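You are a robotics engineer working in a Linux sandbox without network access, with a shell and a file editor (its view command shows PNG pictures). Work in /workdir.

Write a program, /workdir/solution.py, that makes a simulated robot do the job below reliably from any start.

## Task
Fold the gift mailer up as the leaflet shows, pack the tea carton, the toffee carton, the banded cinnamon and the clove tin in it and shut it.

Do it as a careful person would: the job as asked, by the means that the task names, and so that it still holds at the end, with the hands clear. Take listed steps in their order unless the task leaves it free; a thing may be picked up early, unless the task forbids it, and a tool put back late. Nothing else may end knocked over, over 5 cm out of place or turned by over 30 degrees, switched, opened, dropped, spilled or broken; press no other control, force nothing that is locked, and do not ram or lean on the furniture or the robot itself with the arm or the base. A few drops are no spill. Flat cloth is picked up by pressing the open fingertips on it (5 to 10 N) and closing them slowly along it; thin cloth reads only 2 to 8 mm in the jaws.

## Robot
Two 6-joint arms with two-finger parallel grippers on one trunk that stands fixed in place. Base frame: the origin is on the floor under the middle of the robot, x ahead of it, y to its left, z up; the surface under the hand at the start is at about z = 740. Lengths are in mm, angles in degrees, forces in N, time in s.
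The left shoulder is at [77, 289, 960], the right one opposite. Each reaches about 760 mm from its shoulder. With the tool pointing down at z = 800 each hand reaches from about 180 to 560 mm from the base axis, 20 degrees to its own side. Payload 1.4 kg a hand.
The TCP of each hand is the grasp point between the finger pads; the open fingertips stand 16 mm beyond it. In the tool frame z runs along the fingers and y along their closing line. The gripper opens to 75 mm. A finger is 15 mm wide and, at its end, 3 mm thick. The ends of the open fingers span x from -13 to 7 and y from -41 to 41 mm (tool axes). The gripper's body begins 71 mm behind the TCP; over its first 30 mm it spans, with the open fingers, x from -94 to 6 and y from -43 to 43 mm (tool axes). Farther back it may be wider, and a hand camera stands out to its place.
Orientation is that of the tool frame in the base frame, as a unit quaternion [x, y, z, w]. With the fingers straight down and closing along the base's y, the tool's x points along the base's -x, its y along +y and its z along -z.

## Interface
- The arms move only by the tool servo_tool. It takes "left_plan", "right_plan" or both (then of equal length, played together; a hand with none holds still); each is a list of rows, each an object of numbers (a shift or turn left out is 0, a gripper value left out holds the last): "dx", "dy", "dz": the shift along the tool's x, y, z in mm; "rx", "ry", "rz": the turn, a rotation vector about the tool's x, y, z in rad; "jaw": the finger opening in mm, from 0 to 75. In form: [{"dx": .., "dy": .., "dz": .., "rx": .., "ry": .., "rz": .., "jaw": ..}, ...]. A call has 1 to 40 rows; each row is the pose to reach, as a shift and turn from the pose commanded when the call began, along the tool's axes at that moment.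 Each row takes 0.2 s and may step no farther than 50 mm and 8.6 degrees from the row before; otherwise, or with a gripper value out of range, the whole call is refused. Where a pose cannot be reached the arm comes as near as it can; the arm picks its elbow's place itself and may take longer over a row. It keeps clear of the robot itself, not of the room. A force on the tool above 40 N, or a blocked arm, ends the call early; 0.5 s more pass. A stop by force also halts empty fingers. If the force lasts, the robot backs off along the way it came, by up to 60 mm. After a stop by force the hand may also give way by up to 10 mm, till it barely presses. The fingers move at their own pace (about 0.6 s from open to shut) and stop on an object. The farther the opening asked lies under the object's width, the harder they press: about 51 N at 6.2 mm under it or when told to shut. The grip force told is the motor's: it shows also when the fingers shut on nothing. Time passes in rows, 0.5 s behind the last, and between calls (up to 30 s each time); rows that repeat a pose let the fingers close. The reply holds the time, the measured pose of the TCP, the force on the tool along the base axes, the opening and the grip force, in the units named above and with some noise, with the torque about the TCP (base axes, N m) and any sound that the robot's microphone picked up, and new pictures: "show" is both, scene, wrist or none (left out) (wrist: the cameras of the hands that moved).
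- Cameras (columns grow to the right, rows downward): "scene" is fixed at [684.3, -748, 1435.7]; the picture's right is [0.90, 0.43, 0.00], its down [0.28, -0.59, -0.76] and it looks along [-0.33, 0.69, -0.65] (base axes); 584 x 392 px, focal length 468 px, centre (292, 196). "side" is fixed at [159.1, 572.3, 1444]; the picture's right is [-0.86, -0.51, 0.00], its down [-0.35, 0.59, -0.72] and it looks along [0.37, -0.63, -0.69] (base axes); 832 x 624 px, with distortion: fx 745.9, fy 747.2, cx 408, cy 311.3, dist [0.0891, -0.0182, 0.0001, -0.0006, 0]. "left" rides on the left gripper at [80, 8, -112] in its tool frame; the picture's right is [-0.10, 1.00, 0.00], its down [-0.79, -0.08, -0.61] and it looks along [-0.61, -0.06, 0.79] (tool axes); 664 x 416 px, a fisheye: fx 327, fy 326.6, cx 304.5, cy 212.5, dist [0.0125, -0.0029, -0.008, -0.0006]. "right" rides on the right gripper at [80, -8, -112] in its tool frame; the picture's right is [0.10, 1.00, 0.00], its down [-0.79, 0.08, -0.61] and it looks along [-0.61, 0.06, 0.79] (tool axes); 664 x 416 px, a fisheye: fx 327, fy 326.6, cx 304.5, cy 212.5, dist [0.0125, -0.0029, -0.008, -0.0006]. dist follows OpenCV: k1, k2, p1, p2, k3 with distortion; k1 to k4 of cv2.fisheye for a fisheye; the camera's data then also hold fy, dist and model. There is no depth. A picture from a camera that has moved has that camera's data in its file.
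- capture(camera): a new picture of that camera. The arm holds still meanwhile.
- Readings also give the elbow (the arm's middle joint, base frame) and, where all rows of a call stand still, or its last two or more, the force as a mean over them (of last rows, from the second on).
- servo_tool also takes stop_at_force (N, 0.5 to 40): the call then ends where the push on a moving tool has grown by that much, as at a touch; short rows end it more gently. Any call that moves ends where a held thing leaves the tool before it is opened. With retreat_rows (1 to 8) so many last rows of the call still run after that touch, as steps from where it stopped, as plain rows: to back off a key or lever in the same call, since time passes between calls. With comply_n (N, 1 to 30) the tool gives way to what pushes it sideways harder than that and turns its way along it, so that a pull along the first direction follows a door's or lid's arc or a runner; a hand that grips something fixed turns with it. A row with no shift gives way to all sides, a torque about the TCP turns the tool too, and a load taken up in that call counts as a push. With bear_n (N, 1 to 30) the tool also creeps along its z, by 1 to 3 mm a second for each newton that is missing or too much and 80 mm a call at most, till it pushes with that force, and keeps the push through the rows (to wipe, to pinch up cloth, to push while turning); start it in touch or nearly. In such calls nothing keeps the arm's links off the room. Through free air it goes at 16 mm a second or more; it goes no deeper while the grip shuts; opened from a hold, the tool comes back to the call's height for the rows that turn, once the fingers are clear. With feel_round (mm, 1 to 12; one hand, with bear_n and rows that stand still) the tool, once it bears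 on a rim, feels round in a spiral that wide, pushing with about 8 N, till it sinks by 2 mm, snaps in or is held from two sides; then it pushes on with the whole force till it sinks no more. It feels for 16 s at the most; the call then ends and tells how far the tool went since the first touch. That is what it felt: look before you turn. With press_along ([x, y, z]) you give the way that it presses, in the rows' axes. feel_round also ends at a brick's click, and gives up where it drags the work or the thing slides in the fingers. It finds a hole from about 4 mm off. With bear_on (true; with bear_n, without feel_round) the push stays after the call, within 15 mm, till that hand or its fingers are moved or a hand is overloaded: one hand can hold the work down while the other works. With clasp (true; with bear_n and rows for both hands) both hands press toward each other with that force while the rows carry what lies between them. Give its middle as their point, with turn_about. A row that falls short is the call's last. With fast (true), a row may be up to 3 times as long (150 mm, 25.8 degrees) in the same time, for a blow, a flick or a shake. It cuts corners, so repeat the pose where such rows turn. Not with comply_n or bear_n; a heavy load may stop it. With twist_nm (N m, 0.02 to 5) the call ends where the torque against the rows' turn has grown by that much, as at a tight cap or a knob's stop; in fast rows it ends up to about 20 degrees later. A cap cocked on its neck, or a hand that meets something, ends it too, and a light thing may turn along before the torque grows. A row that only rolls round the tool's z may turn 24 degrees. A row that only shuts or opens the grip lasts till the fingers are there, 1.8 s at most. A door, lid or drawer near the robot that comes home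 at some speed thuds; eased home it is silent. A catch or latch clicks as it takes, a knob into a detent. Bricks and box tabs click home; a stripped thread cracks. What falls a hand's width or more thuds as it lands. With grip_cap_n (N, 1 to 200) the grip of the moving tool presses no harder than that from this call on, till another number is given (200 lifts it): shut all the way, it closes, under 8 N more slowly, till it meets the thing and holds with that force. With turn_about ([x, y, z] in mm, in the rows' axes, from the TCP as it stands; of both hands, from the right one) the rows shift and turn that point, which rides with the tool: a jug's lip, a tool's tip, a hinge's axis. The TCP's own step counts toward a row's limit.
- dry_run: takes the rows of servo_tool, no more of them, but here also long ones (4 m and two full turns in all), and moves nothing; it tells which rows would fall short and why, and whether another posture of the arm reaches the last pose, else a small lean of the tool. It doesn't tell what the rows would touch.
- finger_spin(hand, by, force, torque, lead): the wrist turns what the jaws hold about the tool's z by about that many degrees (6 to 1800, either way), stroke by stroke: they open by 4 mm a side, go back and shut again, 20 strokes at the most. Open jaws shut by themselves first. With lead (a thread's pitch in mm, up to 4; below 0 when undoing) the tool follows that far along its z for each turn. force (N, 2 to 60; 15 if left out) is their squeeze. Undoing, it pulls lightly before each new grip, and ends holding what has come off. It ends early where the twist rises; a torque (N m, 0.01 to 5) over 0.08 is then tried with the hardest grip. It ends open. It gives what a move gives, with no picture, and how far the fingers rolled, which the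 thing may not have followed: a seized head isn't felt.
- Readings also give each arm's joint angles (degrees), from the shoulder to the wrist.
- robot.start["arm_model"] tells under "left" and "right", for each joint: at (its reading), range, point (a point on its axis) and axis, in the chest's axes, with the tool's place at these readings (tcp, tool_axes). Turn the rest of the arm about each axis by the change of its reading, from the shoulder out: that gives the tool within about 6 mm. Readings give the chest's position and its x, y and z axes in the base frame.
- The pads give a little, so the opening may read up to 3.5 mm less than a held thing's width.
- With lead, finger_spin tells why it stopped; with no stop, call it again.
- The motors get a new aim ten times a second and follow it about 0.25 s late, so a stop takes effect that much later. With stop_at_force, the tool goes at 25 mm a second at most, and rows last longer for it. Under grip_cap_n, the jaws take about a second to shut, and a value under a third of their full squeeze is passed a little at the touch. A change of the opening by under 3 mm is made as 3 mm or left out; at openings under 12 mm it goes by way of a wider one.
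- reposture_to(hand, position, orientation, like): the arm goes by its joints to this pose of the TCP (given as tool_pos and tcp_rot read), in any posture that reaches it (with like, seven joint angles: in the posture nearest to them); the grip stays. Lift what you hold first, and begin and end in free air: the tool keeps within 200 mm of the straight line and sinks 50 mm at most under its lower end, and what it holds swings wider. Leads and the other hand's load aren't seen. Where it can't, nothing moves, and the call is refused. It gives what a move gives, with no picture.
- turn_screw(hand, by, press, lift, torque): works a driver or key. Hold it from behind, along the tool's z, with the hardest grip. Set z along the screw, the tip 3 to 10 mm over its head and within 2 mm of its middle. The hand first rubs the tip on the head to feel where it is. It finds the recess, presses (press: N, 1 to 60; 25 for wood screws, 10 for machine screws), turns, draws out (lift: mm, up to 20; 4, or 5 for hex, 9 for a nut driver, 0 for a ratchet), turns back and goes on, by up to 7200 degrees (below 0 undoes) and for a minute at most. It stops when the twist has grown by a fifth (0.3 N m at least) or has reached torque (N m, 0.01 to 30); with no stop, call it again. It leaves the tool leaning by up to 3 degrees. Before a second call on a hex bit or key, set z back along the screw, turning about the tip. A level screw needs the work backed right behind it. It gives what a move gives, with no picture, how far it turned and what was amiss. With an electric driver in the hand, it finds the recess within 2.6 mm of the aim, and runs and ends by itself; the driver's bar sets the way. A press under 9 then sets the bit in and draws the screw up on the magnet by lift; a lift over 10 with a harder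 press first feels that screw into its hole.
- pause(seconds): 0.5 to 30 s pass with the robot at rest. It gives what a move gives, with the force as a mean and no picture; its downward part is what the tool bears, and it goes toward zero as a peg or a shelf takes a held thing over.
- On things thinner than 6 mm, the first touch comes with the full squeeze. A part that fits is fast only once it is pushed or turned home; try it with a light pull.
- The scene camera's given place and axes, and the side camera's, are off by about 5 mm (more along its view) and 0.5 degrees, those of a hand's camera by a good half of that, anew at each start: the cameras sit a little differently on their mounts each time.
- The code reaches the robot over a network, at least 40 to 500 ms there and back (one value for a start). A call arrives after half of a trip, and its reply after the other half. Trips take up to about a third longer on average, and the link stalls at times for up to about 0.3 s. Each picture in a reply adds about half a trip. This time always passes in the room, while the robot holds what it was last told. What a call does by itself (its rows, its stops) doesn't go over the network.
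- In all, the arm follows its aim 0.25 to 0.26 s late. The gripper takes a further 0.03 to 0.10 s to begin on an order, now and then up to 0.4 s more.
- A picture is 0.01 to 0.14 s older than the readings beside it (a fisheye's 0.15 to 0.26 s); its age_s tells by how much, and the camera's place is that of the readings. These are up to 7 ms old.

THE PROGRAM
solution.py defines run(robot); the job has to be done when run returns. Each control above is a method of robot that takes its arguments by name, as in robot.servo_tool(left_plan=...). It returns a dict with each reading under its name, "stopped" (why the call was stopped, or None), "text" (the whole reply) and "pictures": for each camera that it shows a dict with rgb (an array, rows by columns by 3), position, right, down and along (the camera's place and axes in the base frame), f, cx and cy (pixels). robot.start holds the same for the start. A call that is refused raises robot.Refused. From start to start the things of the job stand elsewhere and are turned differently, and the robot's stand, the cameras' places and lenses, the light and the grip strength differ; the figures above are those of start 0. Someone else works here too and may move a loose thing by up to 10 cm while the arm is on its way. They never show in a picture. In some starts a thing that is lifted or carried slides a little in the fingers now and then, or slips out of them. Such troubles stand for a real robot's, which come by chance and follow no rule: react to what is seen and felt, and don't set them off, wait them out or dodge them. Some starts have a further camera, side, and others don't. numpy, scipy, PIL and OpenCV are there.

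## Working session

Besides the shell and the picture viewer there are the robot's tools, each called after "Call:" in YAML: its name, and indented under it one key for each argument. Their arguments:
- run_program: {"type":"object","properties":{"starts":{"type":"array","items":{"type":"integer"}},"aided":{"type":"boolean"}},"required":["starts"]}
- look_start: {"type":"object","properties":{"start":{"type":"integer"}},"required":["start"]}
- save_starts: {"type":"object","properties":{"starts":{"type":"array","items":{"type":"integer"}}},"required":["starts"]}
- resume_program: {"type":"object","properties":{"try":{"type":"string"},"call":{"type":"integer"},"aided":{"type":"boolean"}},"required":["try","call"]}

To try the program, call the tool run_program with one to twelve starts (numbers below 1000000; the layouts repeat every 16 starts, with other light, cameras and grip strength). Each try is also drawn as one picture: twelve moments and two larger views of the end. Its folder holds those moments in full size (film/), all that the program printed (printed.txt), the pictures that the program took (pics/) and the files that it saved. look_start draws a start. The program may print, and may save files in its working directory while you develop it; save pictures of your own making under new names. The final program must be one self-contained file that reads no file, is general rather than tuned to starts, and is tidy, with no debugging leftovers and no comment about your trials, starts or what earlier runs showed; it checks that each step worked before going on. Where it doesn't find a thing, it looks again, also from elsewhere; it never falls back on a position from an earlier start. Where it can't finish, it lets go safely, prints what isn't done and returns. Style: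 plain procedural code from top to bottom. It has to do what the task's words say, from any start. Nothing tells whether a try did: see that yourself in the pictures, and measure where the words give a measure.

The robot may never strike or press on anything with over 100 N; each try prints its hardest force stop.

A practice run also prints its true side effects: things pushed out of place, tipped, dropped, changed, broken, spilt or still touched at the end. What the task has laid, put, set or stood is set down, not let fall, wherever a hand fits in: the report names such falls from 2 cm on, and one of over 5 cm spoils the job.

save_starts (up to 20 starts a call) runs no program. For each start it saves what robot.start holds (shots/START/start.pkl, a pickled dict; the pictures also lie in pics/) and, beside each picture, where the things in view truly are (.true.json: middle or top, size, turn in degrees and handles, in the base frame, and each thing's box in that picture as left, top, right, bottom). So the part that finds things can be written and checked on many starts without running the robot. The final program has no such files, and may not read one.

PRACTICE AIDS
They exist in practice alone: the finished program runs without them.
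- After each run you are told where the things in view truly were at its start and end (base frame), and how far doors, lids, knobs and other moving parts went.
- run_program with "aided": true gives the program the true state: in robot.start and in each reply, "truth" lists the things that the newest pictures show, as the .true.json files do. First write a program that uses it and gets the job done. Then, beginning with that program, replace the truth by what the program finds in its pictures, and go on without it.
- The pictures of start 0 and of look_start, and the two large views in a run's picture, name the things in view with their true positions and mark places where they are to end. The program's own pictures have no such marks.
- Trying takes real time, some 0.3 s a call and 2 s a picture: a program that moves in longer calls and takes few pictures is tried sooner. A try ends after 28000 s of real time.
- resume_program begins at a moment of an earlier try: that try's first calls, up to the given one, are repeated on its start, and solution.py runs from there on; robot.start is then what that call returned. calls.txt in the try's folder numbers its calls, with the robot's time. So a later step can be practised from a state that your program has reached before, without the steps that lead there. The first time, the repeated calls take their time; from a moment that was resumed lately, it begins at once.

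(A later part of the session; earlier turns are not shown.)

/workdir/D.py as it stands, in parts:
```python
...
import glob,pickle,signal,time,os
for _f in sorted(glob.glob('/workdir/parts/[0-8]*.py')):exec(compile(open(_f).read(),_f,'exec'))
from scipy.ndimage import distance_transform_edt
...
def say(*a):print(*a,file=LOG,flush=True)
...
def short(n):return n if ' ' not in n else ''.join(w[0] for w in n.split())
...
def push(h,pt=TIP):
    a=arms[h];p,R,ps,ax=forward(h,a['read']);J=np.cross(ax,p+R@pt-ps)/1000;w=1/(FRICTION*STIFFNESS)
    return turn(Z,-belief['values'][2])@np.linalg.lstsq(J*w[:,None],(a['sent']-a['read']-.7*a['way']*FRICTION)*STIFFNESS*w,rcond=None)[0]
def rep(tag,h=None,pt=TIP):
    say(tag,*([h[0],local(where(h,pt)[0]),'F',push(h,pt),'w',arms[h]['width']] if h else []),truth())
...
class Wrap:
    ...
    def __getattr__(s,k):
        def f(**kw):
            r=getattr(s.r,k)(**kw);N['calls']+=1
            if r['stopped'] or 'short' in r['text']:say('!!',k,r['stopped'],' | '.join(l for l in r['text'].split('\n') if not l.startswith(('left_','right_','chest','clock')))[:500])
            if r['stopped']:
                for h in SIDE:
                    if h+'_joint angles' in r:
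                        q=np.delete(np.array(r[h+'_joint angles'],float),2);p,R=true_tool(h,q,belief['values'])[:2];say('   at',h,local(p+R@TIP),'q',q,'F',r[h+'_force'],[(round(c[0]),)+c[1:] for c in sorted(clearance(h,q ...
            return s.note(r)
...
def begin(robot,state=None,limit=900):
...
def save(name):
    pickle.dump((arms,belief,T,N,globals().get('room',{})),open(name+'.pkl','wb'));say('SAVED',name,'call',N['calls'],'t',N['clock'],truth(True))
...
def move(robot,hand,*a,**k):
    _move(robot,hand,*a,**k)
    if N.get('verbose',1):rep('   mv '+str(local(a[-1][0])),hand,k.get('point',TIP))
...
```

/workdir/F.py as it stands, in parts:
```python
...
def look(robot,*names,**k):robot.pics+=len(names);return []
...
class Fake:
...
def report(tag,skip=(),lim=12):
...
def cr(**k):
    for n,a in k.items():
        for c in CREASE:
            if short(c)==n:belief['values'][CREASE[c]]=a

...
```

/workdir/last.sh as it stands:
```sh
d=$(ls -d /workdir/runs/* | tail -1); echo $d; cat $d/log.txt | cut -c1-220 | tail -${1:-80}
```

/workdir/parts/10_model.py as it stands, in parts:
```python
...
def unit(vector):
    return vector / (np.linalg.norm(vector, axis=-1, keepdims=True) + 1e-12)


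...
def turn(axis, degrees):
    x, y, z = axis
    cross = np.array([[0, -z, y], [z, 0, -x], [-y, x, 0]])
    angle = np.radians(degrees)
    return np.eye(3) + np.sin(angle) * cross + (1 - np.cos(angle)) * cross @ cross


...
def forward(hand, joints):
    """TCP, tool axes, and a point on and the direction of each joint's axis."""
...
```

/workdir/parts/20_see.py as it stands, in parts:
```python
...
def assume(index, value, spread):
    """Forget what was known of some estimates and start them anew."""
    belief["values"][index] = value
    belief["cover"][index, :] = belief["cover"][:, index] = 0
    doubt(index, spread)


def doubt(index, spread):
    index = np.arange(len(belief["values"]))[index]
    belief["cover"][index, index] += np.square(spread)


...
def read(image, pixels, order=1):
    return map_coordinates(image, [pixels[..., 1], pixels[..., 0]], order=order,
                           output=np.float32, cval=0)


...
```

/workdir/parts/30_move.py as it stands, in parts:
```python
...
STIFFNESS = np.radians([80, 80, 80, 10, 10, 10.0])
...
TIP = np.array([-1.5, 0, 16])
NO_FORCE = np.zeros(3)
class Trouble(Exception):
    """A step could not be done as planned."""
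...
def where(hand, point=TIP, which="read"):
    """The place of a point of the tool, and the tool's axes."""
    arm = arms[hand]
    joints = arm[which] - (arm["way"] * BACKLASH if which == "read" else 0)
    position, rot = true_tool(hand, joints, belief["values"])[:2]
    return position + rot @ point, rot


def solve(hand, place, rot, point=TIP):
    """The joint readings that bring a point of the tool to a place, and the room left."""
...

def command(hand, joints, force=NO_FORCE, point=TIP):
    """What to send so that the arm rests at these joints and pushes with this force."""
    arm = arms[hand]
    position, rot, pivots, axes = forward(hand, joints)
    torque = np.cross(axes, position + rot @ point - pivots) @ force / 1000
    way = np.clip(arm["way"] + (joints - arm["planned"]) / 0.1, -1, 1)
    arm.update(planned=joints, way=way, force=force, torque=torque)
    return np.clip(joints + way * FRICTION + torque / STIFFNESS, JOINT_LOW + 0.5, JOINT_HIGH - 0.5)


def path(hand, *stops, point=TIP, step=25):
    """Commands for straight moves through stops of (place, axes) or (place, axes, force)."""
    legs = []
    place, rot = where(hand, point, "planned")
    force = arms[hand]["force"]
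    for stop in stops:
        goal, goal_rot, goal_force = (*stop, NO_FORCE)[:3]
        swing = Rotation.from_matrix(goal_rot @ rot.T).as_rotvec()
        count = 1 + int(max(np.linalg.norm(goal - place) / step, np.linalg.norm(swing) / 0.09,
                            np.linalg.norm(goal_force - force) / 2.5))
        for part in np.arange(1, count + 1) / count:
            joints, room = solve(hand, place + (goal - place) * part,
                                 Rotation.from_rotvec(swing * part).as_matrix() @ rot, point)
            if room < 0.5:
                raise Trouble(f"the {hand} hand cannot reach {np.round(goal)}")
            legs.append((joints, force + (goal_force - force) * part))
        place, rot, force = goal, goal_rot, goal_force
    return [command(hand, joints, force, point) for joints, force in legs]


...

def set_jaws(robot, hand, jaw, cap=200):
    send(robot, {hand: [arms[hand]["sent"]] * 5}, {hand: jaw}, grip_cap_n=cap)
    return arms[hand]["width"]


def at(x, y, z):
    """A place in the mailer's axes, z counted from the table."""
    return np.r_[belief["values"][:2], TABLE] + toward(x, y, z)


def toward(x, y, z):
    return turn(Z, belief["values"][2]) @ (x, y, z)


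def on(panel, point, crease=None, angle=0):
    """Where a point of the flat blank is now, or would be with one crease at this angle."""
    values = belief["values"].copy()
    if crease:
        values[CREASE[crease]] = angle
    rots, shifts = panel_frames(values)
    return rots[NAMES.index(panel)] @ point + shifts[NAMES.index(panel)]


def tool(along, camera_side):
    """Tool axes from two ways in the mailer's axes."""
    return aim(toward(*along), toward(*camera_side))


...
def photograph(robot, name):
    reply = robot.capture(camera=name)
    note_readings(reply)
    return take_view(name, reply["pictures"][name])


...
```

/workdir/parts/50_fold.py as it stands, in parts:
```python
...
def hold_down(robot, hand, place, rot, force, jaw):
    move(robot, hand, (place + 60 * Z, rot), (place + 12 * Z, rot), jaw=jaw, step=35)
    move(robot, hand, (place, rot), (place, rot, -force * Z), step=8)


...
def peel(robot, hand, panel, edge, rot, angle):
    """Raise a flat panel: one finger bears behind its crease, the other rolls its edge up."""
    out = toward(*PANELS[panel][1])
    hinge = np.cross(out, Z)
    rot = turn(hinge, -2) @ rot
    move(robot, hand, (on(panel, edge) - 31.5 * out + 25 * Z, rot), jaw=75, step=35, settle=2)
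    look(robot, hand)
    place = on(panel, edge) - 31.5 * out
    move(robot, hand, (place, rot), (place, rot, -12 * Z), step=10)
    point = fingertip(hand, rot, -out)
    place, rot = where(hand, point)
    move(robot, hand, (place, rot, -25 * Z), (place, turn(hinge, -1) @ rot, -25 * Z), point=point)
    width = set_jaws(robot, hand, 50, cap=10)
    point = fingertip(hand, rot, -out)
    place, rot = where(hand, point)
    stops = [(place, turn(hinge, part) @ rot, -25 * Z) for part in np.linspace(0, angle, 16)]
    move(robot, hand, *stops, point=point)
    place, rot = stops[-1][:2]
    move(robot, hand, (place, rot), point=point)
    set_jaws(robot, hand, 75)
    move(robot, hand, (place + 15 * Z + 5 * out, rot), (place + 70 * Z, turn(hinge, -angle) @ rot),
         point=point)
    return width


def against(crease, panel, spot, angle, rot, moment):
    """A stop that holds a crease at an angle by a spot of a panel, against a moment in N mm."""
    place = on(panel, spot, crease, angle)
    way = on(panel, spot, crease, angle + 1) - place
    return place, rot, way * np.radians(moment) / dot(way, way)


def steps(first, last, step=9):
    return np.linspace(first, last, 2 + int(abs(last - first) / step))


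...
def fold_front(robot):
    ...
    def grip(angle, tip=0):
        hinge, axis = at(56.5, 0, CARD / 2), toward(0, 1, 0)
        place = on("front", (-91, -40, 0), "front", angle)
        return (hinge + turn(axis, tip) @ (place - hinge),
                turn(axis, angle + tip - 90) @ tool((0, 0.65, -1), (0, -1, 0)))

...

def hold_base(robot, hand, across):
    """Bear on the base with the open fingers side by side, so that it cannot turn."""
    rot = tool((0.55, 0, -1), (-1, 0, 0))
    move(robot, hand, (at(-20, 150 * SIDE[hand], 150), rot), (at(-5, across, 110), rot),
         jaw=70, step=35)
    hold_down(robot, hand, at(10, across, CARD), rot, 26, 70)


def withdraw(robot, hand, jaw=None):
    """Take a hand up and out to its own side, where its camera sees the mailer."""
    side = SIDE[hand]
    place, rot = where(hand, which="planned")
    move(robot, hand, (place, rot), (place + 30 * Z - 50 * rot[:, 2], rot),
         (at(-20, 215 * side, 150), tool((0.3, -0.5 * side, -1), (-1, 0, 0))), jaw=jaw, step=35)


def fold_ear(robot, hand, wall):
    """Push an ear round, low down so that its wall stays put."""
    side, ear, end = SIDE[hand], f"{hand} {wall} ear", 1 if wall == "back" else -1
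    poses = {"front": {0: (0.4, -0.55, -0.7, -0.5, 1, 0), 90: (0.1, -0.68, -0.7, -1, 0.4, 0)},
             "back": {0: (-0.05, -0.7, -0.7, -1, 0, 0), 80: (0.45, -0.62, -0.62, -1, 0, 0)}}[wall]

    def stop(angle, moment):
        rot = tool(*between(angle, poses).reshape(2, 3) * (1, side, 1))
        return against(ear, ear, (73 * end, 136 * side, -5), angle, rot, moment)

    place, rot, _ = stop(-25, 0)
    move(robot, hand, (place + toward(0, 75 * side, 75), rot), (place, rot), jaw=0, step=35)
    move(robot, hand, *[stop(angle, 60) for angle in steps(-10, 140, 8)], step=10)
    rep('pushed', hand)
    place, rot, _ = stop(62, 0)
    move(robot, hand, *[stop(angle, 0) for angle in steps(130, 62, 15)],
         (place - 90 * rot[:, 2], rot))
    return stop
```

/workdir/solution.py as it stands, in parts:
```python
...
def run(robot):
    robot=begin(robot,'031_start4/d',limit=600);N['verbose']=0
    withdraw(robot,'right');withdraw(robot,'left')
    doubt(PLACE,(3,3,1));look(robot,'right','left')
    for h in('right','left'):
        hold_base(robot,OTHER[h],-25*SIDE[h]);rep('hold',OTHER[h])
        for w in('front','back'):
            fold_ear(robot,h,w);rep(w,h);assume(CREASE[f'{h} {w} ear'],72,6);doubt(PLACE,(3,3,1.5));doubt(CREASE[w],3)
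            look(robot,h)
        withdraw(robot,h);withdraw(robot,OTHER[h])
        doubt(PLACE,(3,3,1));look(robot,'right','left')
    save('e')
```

View /tmp/g.png

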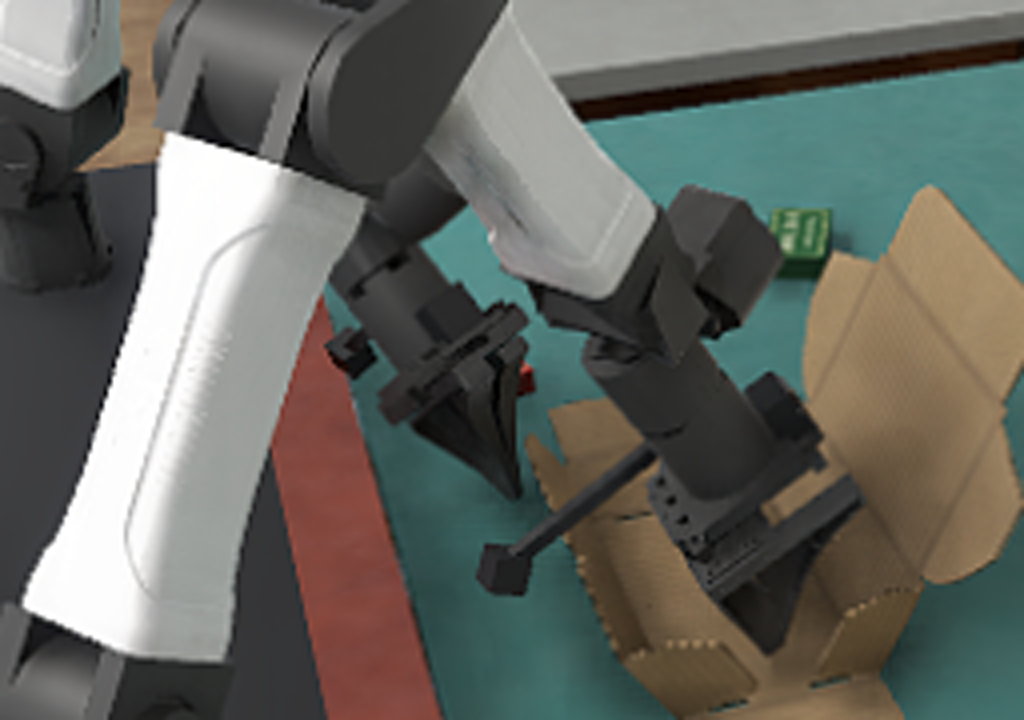

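```bash
cd /workdir
python - <<'E'
s=open('/workdir/parts/30_move.py').read()
s=s.replace('''def on(panel, point, crease=None, angle=0):
    """Where a point of the flat blank is now, or would be with one crease at this angle."""
    values = belief["values"].copy()
    if crease:
        values[CREASE[crease]] = angle
''','''def on(panel, point, angles=None):
    """Where a point of the flat blank is now, or would be with some creases at other angles."""
    values = belief["values"].copy()
    for crease, angle in (angles or {}).items():
        values[CREASE[crease]] = angle
''')
s=s.replace('''def set_jaws(''','''def follow(robot, hand, stops, point=TIP, most=8):
    """Go through stops of (place, axes, force, opening), making up for each lag by more force."""
    extra = NO_FORCE
    for place, rot, force, jaw in stops:
        move(robot, hand, (place, rot, force + extra), point=point, step=12, jaw=jaw)
        position, rot, pivots, axes = forward(hand, arms[hand]["read"])
        lever = np.cross(axes, position + rot @ point - pivots)
        give = lever.T @ (lever / STIFFNESS[:, None]) * np.radians(1) / 1000
        extra = extra + 0.7 * np.linalg.solve(give, place - where(hand, point)[0])
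        extra *= min(1, most / np.linalg.norm(extra))


def set_jaws(''')
open('/workdir/parts/30_move.py','w').write(s)
s=open('/workdir/parts/50_fold.py').read()
s=s.replace("on(panel, spot, crease, angle)","on(panel, spot, {crease: angle})").replace("on(panel, spot, crease, angle + 1)","on(panel, spot, {crease: angle + 1})").replace('on("front", (-91, -40, 0), "front", angle)','on("front", (-91, -40, 0), {"front": angle})')
s=s.replace("(73 * end, 136 * side, -5)","(79 * end, 136 * side, -5)").replace('''    place, rot, _ = stop(-25, 0)
    move(robot, hand, (place + toward(0, 75 * side, 75), rot), (place, rot), jaw=0, step=35)
    move(robot, hand, *[stop(angle, 60) for angle in steps(-10, 140, 8)], step=10)''','''    place, rot, _ = stop(0, 0)
    place = place + toward(22 * end, 0, 0)
    move(robot, hand, (place + toward(0, 75 * side, 75), rot),
         (place + toward(0, 20 * side, 15), rot), jaw=0, step=35)
    move(robot, hand, (place, rot), *[stop(angle, 60) for angle in steps(0, 140, 8)], step=10)''')
s=s.replace('''(at(-20, 215 * side, 150), tool((0.3, -0.5 * side, -1), (-1, 0, 0))), jaw=jaw''','''(at(-10, 190 * side, 150), tool((0.15, -0.35 * side, -1), (-0.5, side, 0))), jaw=jaw''')
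s=s.replace('''def hold_base(robot, hand, across):''','''def hold_base(robot, hand, across, jaw):''').replace("jaw=70, step=35","jaw=jaw, step=35").replace("rot, 26, 70)","rot, 26, jaw)")
s+='''

def side_pose(hand, outer, bend):
    return {f"{hand} outer": outer, f"{hand} top": bend / 2, f"{hand} inner": bend / 2}


def side_tool(hand, lean):
    """Fingers that close across a side wall, leaning out from the mailer by so many degrees."""
    return turn(toward(SIDE[hand], 0, 0), -lean) @ tool((0.45, 0, -1), (-1, 0, 0))


def crease_side(robot, hand):
    """Grip a side's raised end and bend its creases, so that it stands up as a hook."""
    side = SIDE[hand]

    def grip(outer, bend):
        return (on(f"{hand} inner", (0, 206 * side, 0), side_pose(hand, outer, bend)),
                side_tool(hand, 90 - outer - bend))

    place, rot = grip(0, 58)
    move(robot, hand, (place + toward(0, 22 * side, 50), rot), jaw=75, step=35)
    move(robot, hand, (place + toward(0, 22 * side, 0), rot), (place, rot), step=12)
    rep('at',hand)
    width = set_jaws(robot, hand, 0, cap=30)
    rep('gripped',hand)
    move(robot, hand, *[grip(0, bend) for bend in steps(58, 115)], step=12)
    rep('bent',hand)
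    move(robot, hand, *[grip(outer, 115 - 0.85 * outer) for outer in steps(0, 65, 6)], step=12)
    rep('lifted',hand)
    move(robot, hand, *[grip(outer, 58) for outer in steps(65, 35)], step=12)
    set_jaws(robot, hand, 40)
    place, rot = grip(35, 58)
    move(robot, hand, (place - 60 * rot[:, 2], rot))
    return width


def roll_side(robot, hand):
    """Straddle a side's hook, push it upright, roll it over the ears and squeeze it home."""
    side = SIDE[hand]

    def straddle(outer, bend, low, push):
        angles = side_pose(hand, outer, bend)
        back = on(f"{hand} outer", (0, (103.2 + low) * side, -3), angles)
        over = on(f"{hand} inner", (0, 211 * side, -3), angles)
        span = over - back
        lean = np.degrees(np.arctan2(span[2], -span @ toward(0, side, 0)))
        return ((back + over) / 2, side_tool(hand, min(lean, 62)), toward(0, -side * push[0], push[1]),
                np.linalg.norm(span) - 3)

    place, rot, _, jaw = straddle(25, 50, 50, (0, 0))
    move(robot, hand, (place + toward(0, 40 * side, 50), rot), (place + toward(0, 25 * side, 5), rot), jaw=jaw)
    follow(robot, hand, [
        straddle(35, 58, 50, (0, 0)), straddle(50, 60, 50, (1, 0.5)), straddle(65, 62, 50, (2, 0.5)),
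        straddle(78, 65, 50, (3, 0)), straddle(88, 72, 48, (3.5, -0.5)), straddle(90, 90, 45, (3.5, -2)),
        straddle(90, 110, 42, (3.5, -2.5)), straddle(90, 130, 36, (3.5, -2)), straddle(90, 150, 30, (3.5, -1.5))])
    photograph(robot, "scene")
    place = at(0, 100 * side, 26)
    move(robot, hand, (place, side_tool(hand, 0), toward(0, -3 * side, -3)), jaw=0, grip_cap_n=25, settle=5)
    photograph(robot, "scene")
    follow(robot, hand, [(place - 3 * Z, side_tool(hand, 0), toward(0, -3 * side, -10), 0)] * 2)
'''
open('/workdir/parts/50_fold.py','w').write(s)
s=open('/workdir/D.py').read()
s=s.replace("""            if r['stopped']:
""","""            for l in r['text'].split('\\n'):
                if 'sound' in l or 'click' in l or 'heard' in l:say('   ~~',l[:200])
            if r['stopped']:
""")
open('/workdir/D.py','w').write(s)
E
cat > /tmp/t2.py <<'E'
import sys;sys.path.insert(0,'/workdir')
from F import *
for x in(370,400):
  try:
    r=Fake(x,0,0,front=62,back=65);withdraw(r,'right');withdraw(r,'left');report('wd')
    h='right'
    peel(r,h,f'{h} inner',(0,233.7*SIDE[h],0),side_tool(h,0),44);report('peel');cr(ri=10,rt=10);withdraw(r,h)
    hold_base(r,OTHER[h],-25*SIDE[h],70);report('hold')
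    for w in('front','back'):
        stop=fold_ear(r,h,w);e=short(f'{h} {w} ear');report(e,(e,));cr(**{e:70})
    withdraw(r,h);withdraw(r,OTHER[h]);report('wd');hold_base(r,OTHER[h],-45*SIDE[h],40);report('hold')
    crease_side(r,h);report('crease',('ri',));cr(ro=33,rt=28,ri=28);withdraw(r,h);report('wd')
    roll_side(r,h);report('roll',('ri','rt','ro'))
  except Trouble as e:print(e);report('err')
E
python /tmp/t2.py
```

```text
wd l n=17 room 1(J4) apart 225
wd r n=17 room 1(J4) apart 334
peel r n=75 room 37(J3) apart 143 | ro finger 8@60 | table finger 10@60
hold l n=34 room 45(J4) apart 97
hold r n=17 room 41(J3) apart 228
rfe r n=51 room 4(J3) apart 48
rbe r n=44 room 23(J4) apart 57
wd l n=27 room 43(J4) apart 111
wd r n=19 room 40(J3) apart 132
hold l n=34 room 45(J4) apart 125
crease r n=70 room 30(J4) apart -2 | rfe finger 9@40
wd r n=17 room 36(J4) apart 120
roll r n=47 room 27(J5) apart 59 | rfe finger 6@45
wd l n=17 room 1(J4) apart 225
wd r n=17 room 1(J4) apart 333
peel r n=75 room 41(J5) apart 145 | ro finger 8@60 | table finger 10@60
hold l n=34 room 44(J4) apart 97
hold r n=17 room 41(J4) apart 227
rfe r n=51 room 11(J3) apart 48
rbe r n=44 room 16(J4) apart 57
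wd l n=27 room 41(J4) apart 111
wd r n=19 room 41(J4) apart 133
hold l n=34 room 44(J4) apart 125
crease r n=70 room 30(J4) apart -2 | rfe finger 9@40
wd r n=17 room 37(J4) apart 120
roll r n=47 room 27(J5) apart 59 | rfe finger 6@45
```

```bash
cd /workdir && python - <<'E'
s=open('/workdir/parts/50_fold.py').read()
a=s.index('def hold_base(');b=s.index('def withdraw')
s=s[:a]+'''def hold_base(robot, hand, across, jaw, lean=0):
    """Bear on the base; open fingers, side by side, also keep it from turning."""
    side = SIDE[hand]
    rot = turn(toward(side, 0, 0), -lean) @ tool((0.55, 0, -1), (-1, 0, 0))
    move(robot, hand, (at(-20, 150 * side, 150), rot), (at(-5, across * side, 110), rot),
         jaw=jaw, step=35)
    hold_down(robot, hand, at(10, across * side, CARD), rot, 26 if jaw else 20, jaw)


'''+s[b:]
s=s.replace("grip(0, bend) for bend in steps(58, 115)","grip(0, bend) for bend in steps(58, 112)").replace("grip(outer, 115 - 0.85 * outer) for outer in steps(0, 65, 6)","grip(outer, 112 - outer) for outer in steps(0, 62, 6)").replace("grip(outer, 58) for outer in steps(65, 35)","grip(outer, 53) for outer in steps(60, 33)").replace("place, rot = grip(35, 58)","place, rot = grip(33, 53)")
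open('/workdir/parts/50_fold.py','w').write(s)
E
cat > /tmp/t3.py <<'E'
import sys;sys.path.insert(0,'/workdir')
from F import *
for ac,le in((45,0),(45,10),(35,15),(25,22),(55,5)):
    r=Fake(385,0,0,front=62,back=65,rfe=70,rbe=70,ri=10,rt=10,lo=90,lt=90,li=90,lfe=90,lbe=90);h='right'
    hold_base(r,OTHER[h],ac,0,le);report(f'hold{ac},{le}',('base','table'))
    crease_side(r,h);report('crease',('ri',));cr(ro=33,rt=28,ri=28)
    roll_side(r,h);report('roll',('ri','rt','ro'))
E
python /tmp/t3.py
```

```text
hold45,0 l n=25 room 25(J4) apart 220
crease r n=64 room 25(J4) apart 47
roll r n=42 room 27(J5) apart 59 | rfe finger 6@40
hold45,10 l n=25 room 25(J4) apart 241 | lfe body -0@15 | lo body 3@15 | lt body 1@16 | li body 3@21
crease r n=64 room 25(J4) apart 71
roll r n=42 room 27(J5) apart 74 | rfe finger 6@40
hold35,15 l n=26 room 25(J4) apart 240 | lfe body 3@16 | lo body 6@16 | lt body 2@17 | li body -0@16
crease r n=64 room 25(J4) apart 74
roll r n=42 room 27(J5) apart 71 | rfe finger 6@40
hold25,22 l n=27 room 24(J4) apart 240 | lfe body 4@17 | lo body 5@17 | lt body -0@18 | li body -0@18
crease r n=64 room 25(J4) apart 83
roll r n=42 room 27(J5) apart 71 | rfe finger 6@40
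hold55,5 l n=24 room 25(J4) apart 241 | lfe body 5@19 | lo body 6@19 | lt body 6@19 | li body 8@14
crease r n=64 room 25(J4) apart 69
roll r n=42 room 27(J5) apart 78 | rfe finger 6@40
```

```bash
cd /workdir && cat > solution.py <<'E'
import sys; sys.path.insert(0,'/workdir')
from D import *
def run(robot):
    robot=begin(robot,'031_start4/d',limit=900);N['verbose']=0
    withdraw(robot,'right');withdraw(robot,'left')
    doubt(PLACE,(3,3,1));look(robot,'right','left')
    for h in SIDE:
        w=peel(robot,h,f'{h} inner',(0,233.7*SIDE[h],0),side_tool(h,0),44);rep(('peel',w),h);withdraw(robot,h)
        assume(CREASE[f'{h} inner'],10,4);assume(CREASE[f'{h} top'],10,4);doubt(PLACE,(3,3,1));look(robot,h)
    for h in('left','right'):
        hold_base(robot,OTHER[h],25,70);rep('hold',OTHER[h])
        for w in('front','back'):
            fold_ear(robot,h,w);assume(CREASE[f'{h} {w} ear'],70,6);doubt(PLACE,(2,2,1));doubt(CREASE[w],5)
        withdraw(robot,h);withdraw(robot,OTHER[h])
        look(robot,'right','left')
    hold_base(robot,'left',45,0);look(robot,'right')
    save('e')
    h='right'
    crease_side(robot,h);withdraw(robot,h);rep('creased',h)
    assume(CREASE[f'{h} outer'],30,6);assume(CREASE[f'{h} inner'],27,5);assume(CREASE[f'{h} top'],27,5);doubt(PLACE,(3,3,1));look(robot,h,'scene')
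    save('f');N['verbose']=1
    roll_side(robot,h);photograph(robot,'right')
E
```

```text
(no output)
```

Call:
resume_program:
  try: "031_start4"
  call: 56
  aided: true

```text
start 4: the program crashed; ended at 161 s after 11 calls; force stops 0; side effects: none; picture: runs/033_start4/film.png
truly, at the start (base frame, mm): gift mailer middle [456.0, -7.0, 741.0], turned -88.0 degrees; tea carton middle [565.0, 373.0, 750.0], turned 68.0 degrees; gift mailer inside top [460.0, -7.0, 743.0], turned -88.0 degrees; toffee carton middle [311.0, 275.0, 749.0], turned 109.0 degrees; banded cinnamon middle [339.0, -291.0, 749.0], turned 128.0 degrees; clove tin middle [448.0, -308.0, 749.0], turned 89.0 degrees; gift mailer left front ear middle [364.0, 114.0, 741.0], turned to -0.0 degrees (shut 90.0, open 0.0); gift mailer left inner wall middle [447.0, 197.0, 741.0], turned to 0.0 degrees (shut 90.0, open 0.0); gift mailer left wall top middle [449.0, 163.0, 741.0], turned to 0.0 degrees (shut 90.0, open 0.0); gift mailer right front ear middle [375.0, -135.0, 741.0], turned to -0.0 degrees (shut 90.0, open 0.0); gift mailer left outer wall middle [450.0, 128.0, 741.0], turned to -0.0 degrees (shut 90.0, open 0.0); gift mailer front wall middle [368.0, -11.0, 741.0], turned to 0.0 degrees (shut 90.0, open 0.0); gift mailer right outer wall middle [462.0, -142.0, 741.0], turned to -0.0 degrees (shut 90.0, open 0.0); gift mailer right wall top middle [463.0, -176.0, 741.0], turned to 0.0 degrees (shut 90.0, open 0.0); gift mailer right inner wall middle [465.0, -211.0, 741.0], turned to 0.0 degrees (shut 90.0, open 0.0); gift mailer left back ear middle [537.0, 122.0, 741.0], turned to 0.0 degrees (shut 90.0, open 0.0)
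truly, at the end (base frame, mm): gift mailer middle [394.0, -12.0, 741.0], turned -86.0 degrees; tea carton middle [565.0, 373.0, 750.0], turned 68.0 degrees; gift mailer inside top [398.0, -12.0, 743.0], turned -86.0 degrees; toffee carton middle [311.0, 275.0, 749.0], turned 109.0 degrees; banded cinnamon middle [339.0, -291.0, 749.0], turned 128.0 degrees; clove tin middle [448.0, -308.0, 749.0], turned 89.0 degrees; gift mailer left inner wall middle [380.0, 190.0, 753.0], turned to 21.3 degrees (shut 90.0, open 0.0); gift mailer left wall top middle [382.0, 158.0, 742.0], turned to -0.2 degrees (shut 90.0, open 0.0); gift mailer left outer wall middle [385.0, 123.0, 742.0], turned to 0.0 degrees (shut 90.0, open 0.0); gift mailer left front ear middle [317.0, 108.0, 769.0], turned to 0.3 degrees (shut 90.0, open 0.0); gift mailer left back ear middle [452.0, 118.0, 770.0], turned to -1.0 degrees (shut 90.0, open 0.0); gift mailer right lid wing middle [495.0, -120.0, 854.0], turned to 0.4 degrees (shut 90.0, open 0.0); gift mailer left lid wing middle [479.0, 110.0, 854.0], turned to 0.3 degrees (shut 90.0, open 0.0); gift mailer right front ear middle [334.0, -141.0, 769.0], turned to 0.0 degrees (shut 90.0, open 0.0); gift mailer right inner wall middle [408.0, -215.0, 742.0], turned to -0.0 degrees (shut 90.0, open 0.0); gift mailer right wall top middle [406.0, -181.0, 742.0], turned to 0.6 degrees (shut 90.0, open 0.0)
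truly, parts that move: gift mailer left front ear turns from 90 (shut) to 0 (open) degrees: -0 at the start, -0 to 0.3 on the way, 0.3 at the end; gift mailer left inner wall turns from 90 (shut) to 0 (open) degrees: 0 at the start, 0 to 46.6 on the way, 21.3 at the end; gift mailer left wall top turns from 90 (shut) to 0 (open) degrees: 0 at the start, -0.2 to 2.8 on the way, -0.2 at the end; gift mailer right front ear turns from 90 (shut) to 0 (open) degrees: -0 at the start, -0 to -0 on the way, 0 at the end; gift mailer left outer wall turns from 90 (shut) to 0 (open) degrees: -0 at the start, -0.2 to -0 on the way, 0 at the end; gift mailer front wall turns from 90 (shut) to 0 (open) degrees: 0 at the start, 0 to 0 on the way, 0 at the end; gift mailer right outer wall turns from 90 (shut) to 0 (open) degrees: -0 at the start, -0 to -0 on the way, -0 at the end; gift mailer right wall top turns from 90 (shut) to 0 (open) degrees: 0 at the start, 0 to 0.6 on the way, 0.6 at the end
Traceback (most recent call last):
  File "solution.py", line 8, in run
    w=peel(robot,h,f'{h} inner',(0,233.7*SIDE[h],0),side_tool(h,0),44);rep(('peel',w),h);withdraw(robot,h)
  File "/workdir/parts/50_fold.py", line 33, in peel
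    move(robot, hand, (place, rot), point=point)
    ~~~~^^^^^^^^^^^^^^^^^^^^^^^^^^^^^^^^^^^^^^^^
  File "/workdir/D.py", line 104, in move
    _move(robot,hand,*a,**k)
    ~~~~~^^^^^^^^^^^^^^^^^^^
  File "/workdir/parts/30_move.py", line 132, in move
    send(robot, {hand: path(hand, *stops, point=point, step=step)}, jaws, **options)
    ~~~~^^^^^^^^^^^^^^^^^^^^^^^^^^^^^^^^^^^^^^^^^^^^^^^^^^^^^^^^^^^^^^^^^^^^^^^^^^^^
  File "/workdir/parts/30_move.py", line 127, in send
    raise Trouble(f"a move ended early ({reply['stopped'] or 'out of reach'})")
D.Trouble: a move ended early (stopped in row 11 (left hand): the held thing left the tool; the commanded pose is now the measured one)
```

```bash
cd /workdir && ./last.sh 50
```

```text
/workdir/runs/033_start4
  fit ['16ri', '17le'] 709 0.5 [395 -15 4][395.1 -15.1   3.8] front=66?/66 back=140?/73
  fit ['18le'] 181 0.99 [395 -15 4][396.4 -14.9   3.6] front=66?/66 back=140?/73
!! servo_tool stopped in row 11 (left hand): the held thing left the tool; the commanded pose is now the measured one left joints allow a turn about the tool's z of: [170.0, -70.0] | stopped in row 11 (left hand): the he
   at left [ -8.2 196.8  28.7] q [ 40.5  48.3  96.6  50.9 139.4  41.6] F [0.1, -0.4, -0.1] [(13, 'finger', 'left outer'), (15, 'finger', 'left top'), (16, 'finger', 'table')]
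   at right [ -11.6 -187.6  151.8] q [ 12.5  14.7 104.4  50.8  72.6 -54.5] F [-1.1, 0.0, -0.9] [(109, 'finger', 'right wing'), (109, 'body', 'tuck'), (121, 'finger', 'lid')]
```

```bash
cd /workdir && python - <<'E'
s=open('/workdir/parts/50_fold.py').read()
s=s.replace('''    move(robot, hand, (place, rot), point=point)
    set_jaws(robot, hand, 75)
    move(robot, hand, (place + 15 * Z + 5 * out, rot),''','''    set_jaws(robot, hand, 75)
    move(robot, hand, (place, rot), (place + 15 * Z + 5 * out, rot),''')
open('/workdir/parts/50_fold.py','w').write(s)
E
sed -i "s/assume(CREASE\[f'{h} inner'\],10,4);assume(CREASE\[f'{h} top'\],10,4)/assume(CREASE[f'{h} inner'],20,4);doubt(CREASE[f'{h} top'],2)/" solution.py
```

```text
(no output)
```

Call:
resume_program:
  try: "031_start4"
  call: 56
  aided: true

```text
start 4: the program crashed; ended at 266 s after 43 calls; force stops 0; side effects: gift is still touched; picture: runs/034_start4/film.png
truly, at the start (base frame, mm): gift mailer middle [456.0, -7.0, 741.0], turned -88.0 degrees; tea carton middle [565.0, 373.0, 750.0], turned 68.0 degrees; gift mailer inside top [460.0, -7.0, 743.0], turned -88.0 degrees; toffee carton middle [311.0, 275.0, 749.0], turned 109.0 degrees; banded cinnamon middle [339.0, -291.0, 749.0], turned 128.0 degrees; clove tin middle [448.0, -308.0, 749.0], turned 89.0 degrees; gift mailer left front ear middle [364.0, 114.0, 741.0], turned to -0.0 degrees (shut 90.0, open 0.0); gift mailer left inner wall middle [447.0, 197.0, 741.0], turned to 0.0 degrees (shut 90.0, open 0.0); gift mailer left wall top middle [449.0, 163.0, 741.0], turned to 0.0 degrees (shut 90.0, open 0.0); gift mailer right front ear middle [375.0, -135.0, 741.0], turned to -0.0 degrees (shut 90.0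, open 0.0); gift mailer left outer wall middle [450.0, 128.0, 741.0], turned to -0.0 degrees (shut 90.0, open 0.0); gift mailer front wall middle [368.0, -11.0, 741.0], turned to 0.0 degrees (shut 90.0, open 0.0); gift mailer right outer wall middle [462.0, -142.0, 741.0], turned to -0.0 degrees (shut 90.0, open 0.0); gift mailer right wall top middle [463.0, -176.0, 741.0], turned to 0.0 degrees (shut 90.0, open 0.0); gift mailer right inner wall middle [465.0, -211.0, 741.0], turned to 0.0 degrees (shut 90.0, open 0.0); gift mailer left back ear middle [537.0, 122.0, 741.0], turned to 0.0 degrees (shut 90.0, open 0.0)
truly, at the end (base frame, mm): gift mailer middle [394.0, -12.0, 741.0], turned -86.0 degrees; tea carton middle [565.0, 373.0, 750.0], turned 68.0 degrees; gift mailer inside top [398.0, -12.0, 743.0], turned -86.0 degrees; toffee carton middle [311.0, 275.0, 749.0], turned 109.0 degrees; banded cinnamon middle [339.0, -291.0, 749.0], turned 128.0 degrees; clove tin middle [448.0, -308.0, 749.0], turned 89.0 degrees; gift mailer front wall middle [320.0, -18.0, 767.0], turned to 55.6 degrees (shut 90.0, open 0.0); gift mailer back wall middle [464.0, -8.0, 770.0], turned to 63.9 degrees (shut 90.0, open 0.0); gift mailer left front ear middle [333.0, 90.0, 780.0], turned to 75.9 degrees (shut 90.0, open 0.0); gift mailer left back ear middle [435.0, 100.0, 779.0], turned to 67.2 degrees (shut 90.0, open 0.0); gift mailer left outer wall middle [384.0, 122.0, 741.0], turned to 0.0 degrees (shut 90.0, open 0.0); gift mailer right front ear middle [348.0, -122.0, 780.0], turned to 75.2 degrees (shut 90.0, open 0.0); gift mailer right inner wall middle [408.0, -215.0, 750.0], turned to 16.3 degrees (shut 90.0, open 0.0); gift mailer right wall top middle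 [405.0, -182.0, 742.0], turned to -1.1 degrees (shut 90.0, open 0.0); gift mailer right outer wall middle [403.0, -147.0, 742.0], turned to 0.2 degrees (shut 90.0, open 0.0); gift mailer lid middle [501.0, -5.0, 848.0], turned to 0.7 degrees (shut 90.0, open 0.0)
truly, parts that move: gift mailer left front ear turns from 90 (shut) to 0 (open) degrees: -0 at the start, -0 to 148.8 on the way, 75.9 at the end; gift mailer left inner wall turns from 90 (shut) to 0 (open) degrees: 0 at the start, 0 to 47.6 on the way, 19.4 at the end; gift mailer left wall top turns from 90 (shut) to 0 (open) degrees: 0 at the start, -0.2 to 2 on the way, 0.8 at the end; gift mailer right front ear turns from 90 (shut) to 0 (open) degrees: -0 at the start, -0 to 147.6 on the way, 75.2 at the end; gift mailer left outer wall turns from 90 (shut) to 0 (open) degrees: -0 at the start, -0.2 to -0 on the way, 0 at the end; gift mailer front wall turns from 90 (shut) to 0 (open) degrees: 0 at the start, 0 to 65.6 on the way, 55.6 at the end; gift mailer right outer wall turns from 90 (shut) to 0 (open) degrees: -0 at the start, -0.1 to 0.3 on the way, 0.2 at the end; gift mailer right wall top turns from 90 (shut) to 0 (open) degrees: 0 at the start, -2 to 0.8 on the way, -1.1 at the end
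Traceback (most recent call last):
  File "solution.py", line 13, in run
    fold_ear(robot,h,w);assume(CREASE[f'{h} {w} ear'],70,6);doubt(PLACE,(2,2,1));doubt(CREASE[w],5)
    ~~~~~~~~^^^^^^^^^^^
  File "/workdir/parts/50_fold.py", line 156, in fold_ear
    move(robot, hand, (place + toward(0, 75 * side, 75), rot),
    ~~~~^^^^^^^^^^^^^^^^^^^^^^^^^^^^^^^^^^^^^^^^^^^^^^^^^^^^^^
  File "/workdir/D.py", line 104, in move
    _move(robot,hand,*a,**k)
    ~~~~~^^^^^^^^^^^^^^^^^^^
  File "/workdir/parts/30_move.py", line 132, in move
    send(robot, {hand: path(hand, *stops, point=point, step=step)}, jaws, **options)
                       ~~~~^^^^^^^^^^^^^^^^^^^^^^^^^^^^^^^^^^^^^^
  File "/workdir/parts/30_move.py", line 80, in path
    raise Trouble(f"the {hand} hand cannot reach {np.round(goal)}")
D.Trouble: the right hand cannot reach [ 500. -217.  835.]
```

```bash
cd /workdir && ./last.sh 50
```

```text
/workdir/runs/034_start4
  fit ['16ri', '17le'] 709 0.5 [395 -15 4][395.1 -15.1   3.8] front=66?/66 back=140?/73
  fit ['18le'] 170 0.84 [395 -15 4][396.3 -14.9   3.6] front=66?/66 back=140?/73
('peel', 68.2) l [ -9.5 209.3  71.6] F [-0.2 -0.4  0.3] w 75.0 [393 -9 4] front=66? back=140? li=20
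  fit ['19le'] 390 0.59 [393 -9 4][394.2 -10.2   3.8] front=66?/66 back=140?/73 li=20/20
  fit ['20ri'] 265 0.65 [393 -9 4][395.4  -9.7   4. ] front=66?/66 back=140?/73 li=20/20
('peel', 63.0) r [  -7.5 -207.5   71.2] F [-0.   0.5 -0.3] w 75.0 [392 -12 4] front=66? back=140? li=19 ri=16
  fit ['21ri'] 411 0.7 [392 -12 4][394.  -12.8   3.7] front=66?/66 back=140?/73 li=19/20 ri=16/18
hold r [  1.7 -29.4  -1.6] F [  0.7  -0.  -27.1] w 69.9 [393 -12 4] front=66 back=71 li=19 ri=16?
pushed l [-44.3  73.9  33.3] F [-0.6 -0.6 -0.7] w 0.0 [393 -12 4] front=56 back=71 lfe=149 li=19 ri=16?
pushed l [38.3 73.8 32.6] F [ 0.9 -0.9 -0.7] w 0.0 [393 -12 4] front=56 back=64 lfe=76 lbe=133 li=19 ri=16?
  fit ['22ri', '23le'] 730 0.45 [393 -12 4][394.1 -12.5   3.6] front=56?/57 back=64?/65 lfe=76/71 lbe=67/68 li=19/20 ri=16/18
hold l [ 3.9 30.4  3.4] F [  1.   -0.2 -28. ] w 70.0 [393 -12 4] front=56 back=64 lfe=76 lbe=67 li=19? ri=16
pushed r [-46.9 -77.   31.4] F [-1.1  0.7  0.6] w 0.0 [393 -12 4] front=56 back=64 lfe=76 lbe=67 li=19? rfe=148 ri=16
```

```bash
cd /workdir && python - <<'E'
s=open('/workdir/parts/30_move.py').read()
s=s.replace('''            joints, room = solve(hand, place + (goal - place) * part,
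                                 Rotation.from_rotvec(swing * part).as_matrix() @ rot, point)
            if room < 0.5:
                raise Trouble(f"the {hand} hand cannot reach {np.round(goal)}")
''','''            joints = reach(hand, place + (goal - place) * part,
                           Rotation.from_rotvec(swing * part).as_matrix() @ rot, point)
''')
s=s.replace('''def command(hand''','''def reach(hand, place, rot, point=TIP):
    """The joints for a pose; at the end of the arm's range the fingers point a little outward."""
    axis = unit(np.cross(place - forward(hand, JOINT_ZERO)[2][0], Z))
    for pitch in range(0, 21, 2):
        joints, room = solve(hand, place, turn(axis, pitch) @ rot, point)
        if room > 3:
            return joints
    raise Trouble(f"the {hand} hand cannot reach {np.round(place)}")


def command(hand''')
open('/workdir/parts/30_move.py','w').write(s)
s=open('/workdir/parts/50_fold.py').read()
s=s.replace("steps(0, 140, 8)], step=10)","steps(0, 135 if end > 0 else 125, 8)], step=10)").replace("steps(130, 62, 15)","steps(120, 62, 15)")
open('/workdir/parts/50_fold.py','w').write(s)
E
python /tmp/t2.py | tail -9
```

```text
hold r n=17 room 41(J4) apart 227
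rfe r n=48 room 11(J3) apart 53
rbe r n=43 room 16(J4) apart 58
wd l n=27 room 41(J4) apart 111
wd r n=19 room 41(J4) apart 133
hold l n=34 room 44(J4) apart 125
crease r n=70 room 39(J3) apart 47
wd r n=17 room 41(J4) apart 141
roll r n=47 room 27(J5) apart 59 | rfe finger 6@45
```

Call:
resume_program:
  try: "031_start4"
  call: 56
  aided: true

```text
start 4: the program ran to its end; ended at 345 s after 81 calls; force stops 0; side effects: gift is still touched; gift right inner is still touched; picture: runs/035_start4/film.png
truly, at the start (base frame, mm): gift mailer middle [456.0, -7.0, 741.0], turned -88.0 degrees; tea carton middle [565.0, 373.0, 750.0], turned 68.0 degrees; gift mailer inside top [460.0, -7.0, 743.0], turned -88.0 degrees; toffee carton middle [311.0, 275.0, 749.0], turned 109.0 degrees; banded cinnamon middle [339.0, -291.0, 749.0], turned 128.0 degrees; clove tin middle [448.0, -308.0, 749.0], turned 89.0 degrees; gift mailer left front ear middle [364.0, 114.0, 741.0], turned to -0.0 degrees (shut 90.0, open 0.0); gift mailer left inner wall middle [447.0, 197.0, 741.0], turned to 0.0 degrees (shut 90.0, open 0.0); gift mailer left wall top middle [449.0, 163.0, 741.0], turned to 0.0 degrees (shut 90.0, open 0.0); gift mailer right front ear middle [375.0, -135.0, 741.0], turned to -0.0 degrees (shut 90.0, open 0.0); gift mailer left outer wall middle [450.0, 128.0, 741.0], turned to -0.0 degrees (shut 90.0, open 0.0); gift mailer front wall middle [368.0, -11.0, 741.0], turned to 0.0 degrees (shut 90.0, open 0.0); gift mailer right outer wall middle [462.0, -142.0, 741.0], turned to -0.0 degrees (shut 90.0, open 0.0); gift mailer right wall top middle [463.0, -176.0, 741.0], turned to 0.0 degrees (shut 90.0, open 0.0); gift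 mailer right inner wall middle [465.0, -211.0, 741.0], turned to 0.0 degrees (shut 90.0, open 0.0); gift mailer left back ear middle [537.0, 122.0, 741.0], turned to 0.0 degrees (shut 90.0, open 0.0)
truly, at the end (base frame, mm): gift mailer middle [397.0, -14.0, 741.0], turned -86.0 degrees; tea carton middle [565.0, 373.0, 750.0], turned 68.0 degrees; gift mailer inside top [401.0, -14.0, 743.0], turned -86.0 degrees; toffee carton middle [311.0, 275.0, 749.0], turned 109.0 degrees; banded cinnamon middle [339.0, -291.0, 749.0], turned 128.0 degrees; clove tin middle [448.0, -308.0, 749.0], turned 89.0 degrees; gift mailer right wall top middle [401.0, -75.0, 793.0], turned to 3.9 degrees (shut 90.0, open 0.0); gift mailer right outer wall middle [403.0, -97.0, 766.0], turned to 129.7 degrees (shut 90.0, open 0.0); gift mailer right inner wall middle [401.0, -72.0, 826.0], turned to -43.3 degrees (shut 90.0, open 0.0); gift mailer right front ear middle [328.0, -97.0, 769.0], turned to 150.5 degrees (shut 90.0, open 0.0); gift mailer right back ear middle [477.0, -87.0, 769.0], turned to 149.5 degrees (shut 90.0, open 0.0); gift mailer left outer wall middle [387.0, 121.0, 742.0], turned to 0.1 degrees (shut 90.0, open 0.0); gift mailer front wall middle [314.0, -20.0, 759.0], turned to 33.8 degrees (shut 90.0, open 0.0); gift mailer left front ear middle [320.0, 91.0, 777.0], turned to 65.5 degrees (shut 90.0, open 0.0); gift mailer back wall middle [479.0, -8.0, 759.0], turned to 32.9 degrees (shut 90.0, open 0.0); gift mailer left back ear middle [458.0, 101.0, 777.0], turned to 64.6 degrees (shut 90.0, open 0.0)
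truly, parts that move: gift mailer left front ear turns from 90 (shut) to 0 (open) degrees: -0 at the start, -0 to 130.3 on the way, 65.5 at the end; gift mailer left inner wall turns from 90 (shut) to 0 (open) degrees: 0 at the start, 0 to 47.5 on the way, 16.3 at the end; gift mailer left wall top turns from 90 (shut) to 0 (open) degrees: 0 at the start, -1.8 to 1.1 on the way, -1 at the end; gift mailer right front ear turns from 90 (shut) to 0 (open) degrees: -0 at the start, -0 to 155.3 on the way, 150.5 at the end; gift mailer left outer wall turns from 90 (shut) to 0 (open) degrees: -0 at the start, -0.8 to 0.1 on the way, 0.1 at the end; gift mailer front wall turns from 90 (shut) to 0 (open) degrees: 0 at the start, 0 to 65.5 on the way, 33.8 at the end; gift mailer right outer wall turns from 90 (shut) to 0 (open) degrees: -0 at the start, -0.2 to 129.7 on the way, 129.7 at the end; gift mailer right wall top turns from 90 (shut) to 0 (open) degrees: 0 at the start, 0 to 11.8 on the way, 3.9 at the end
```

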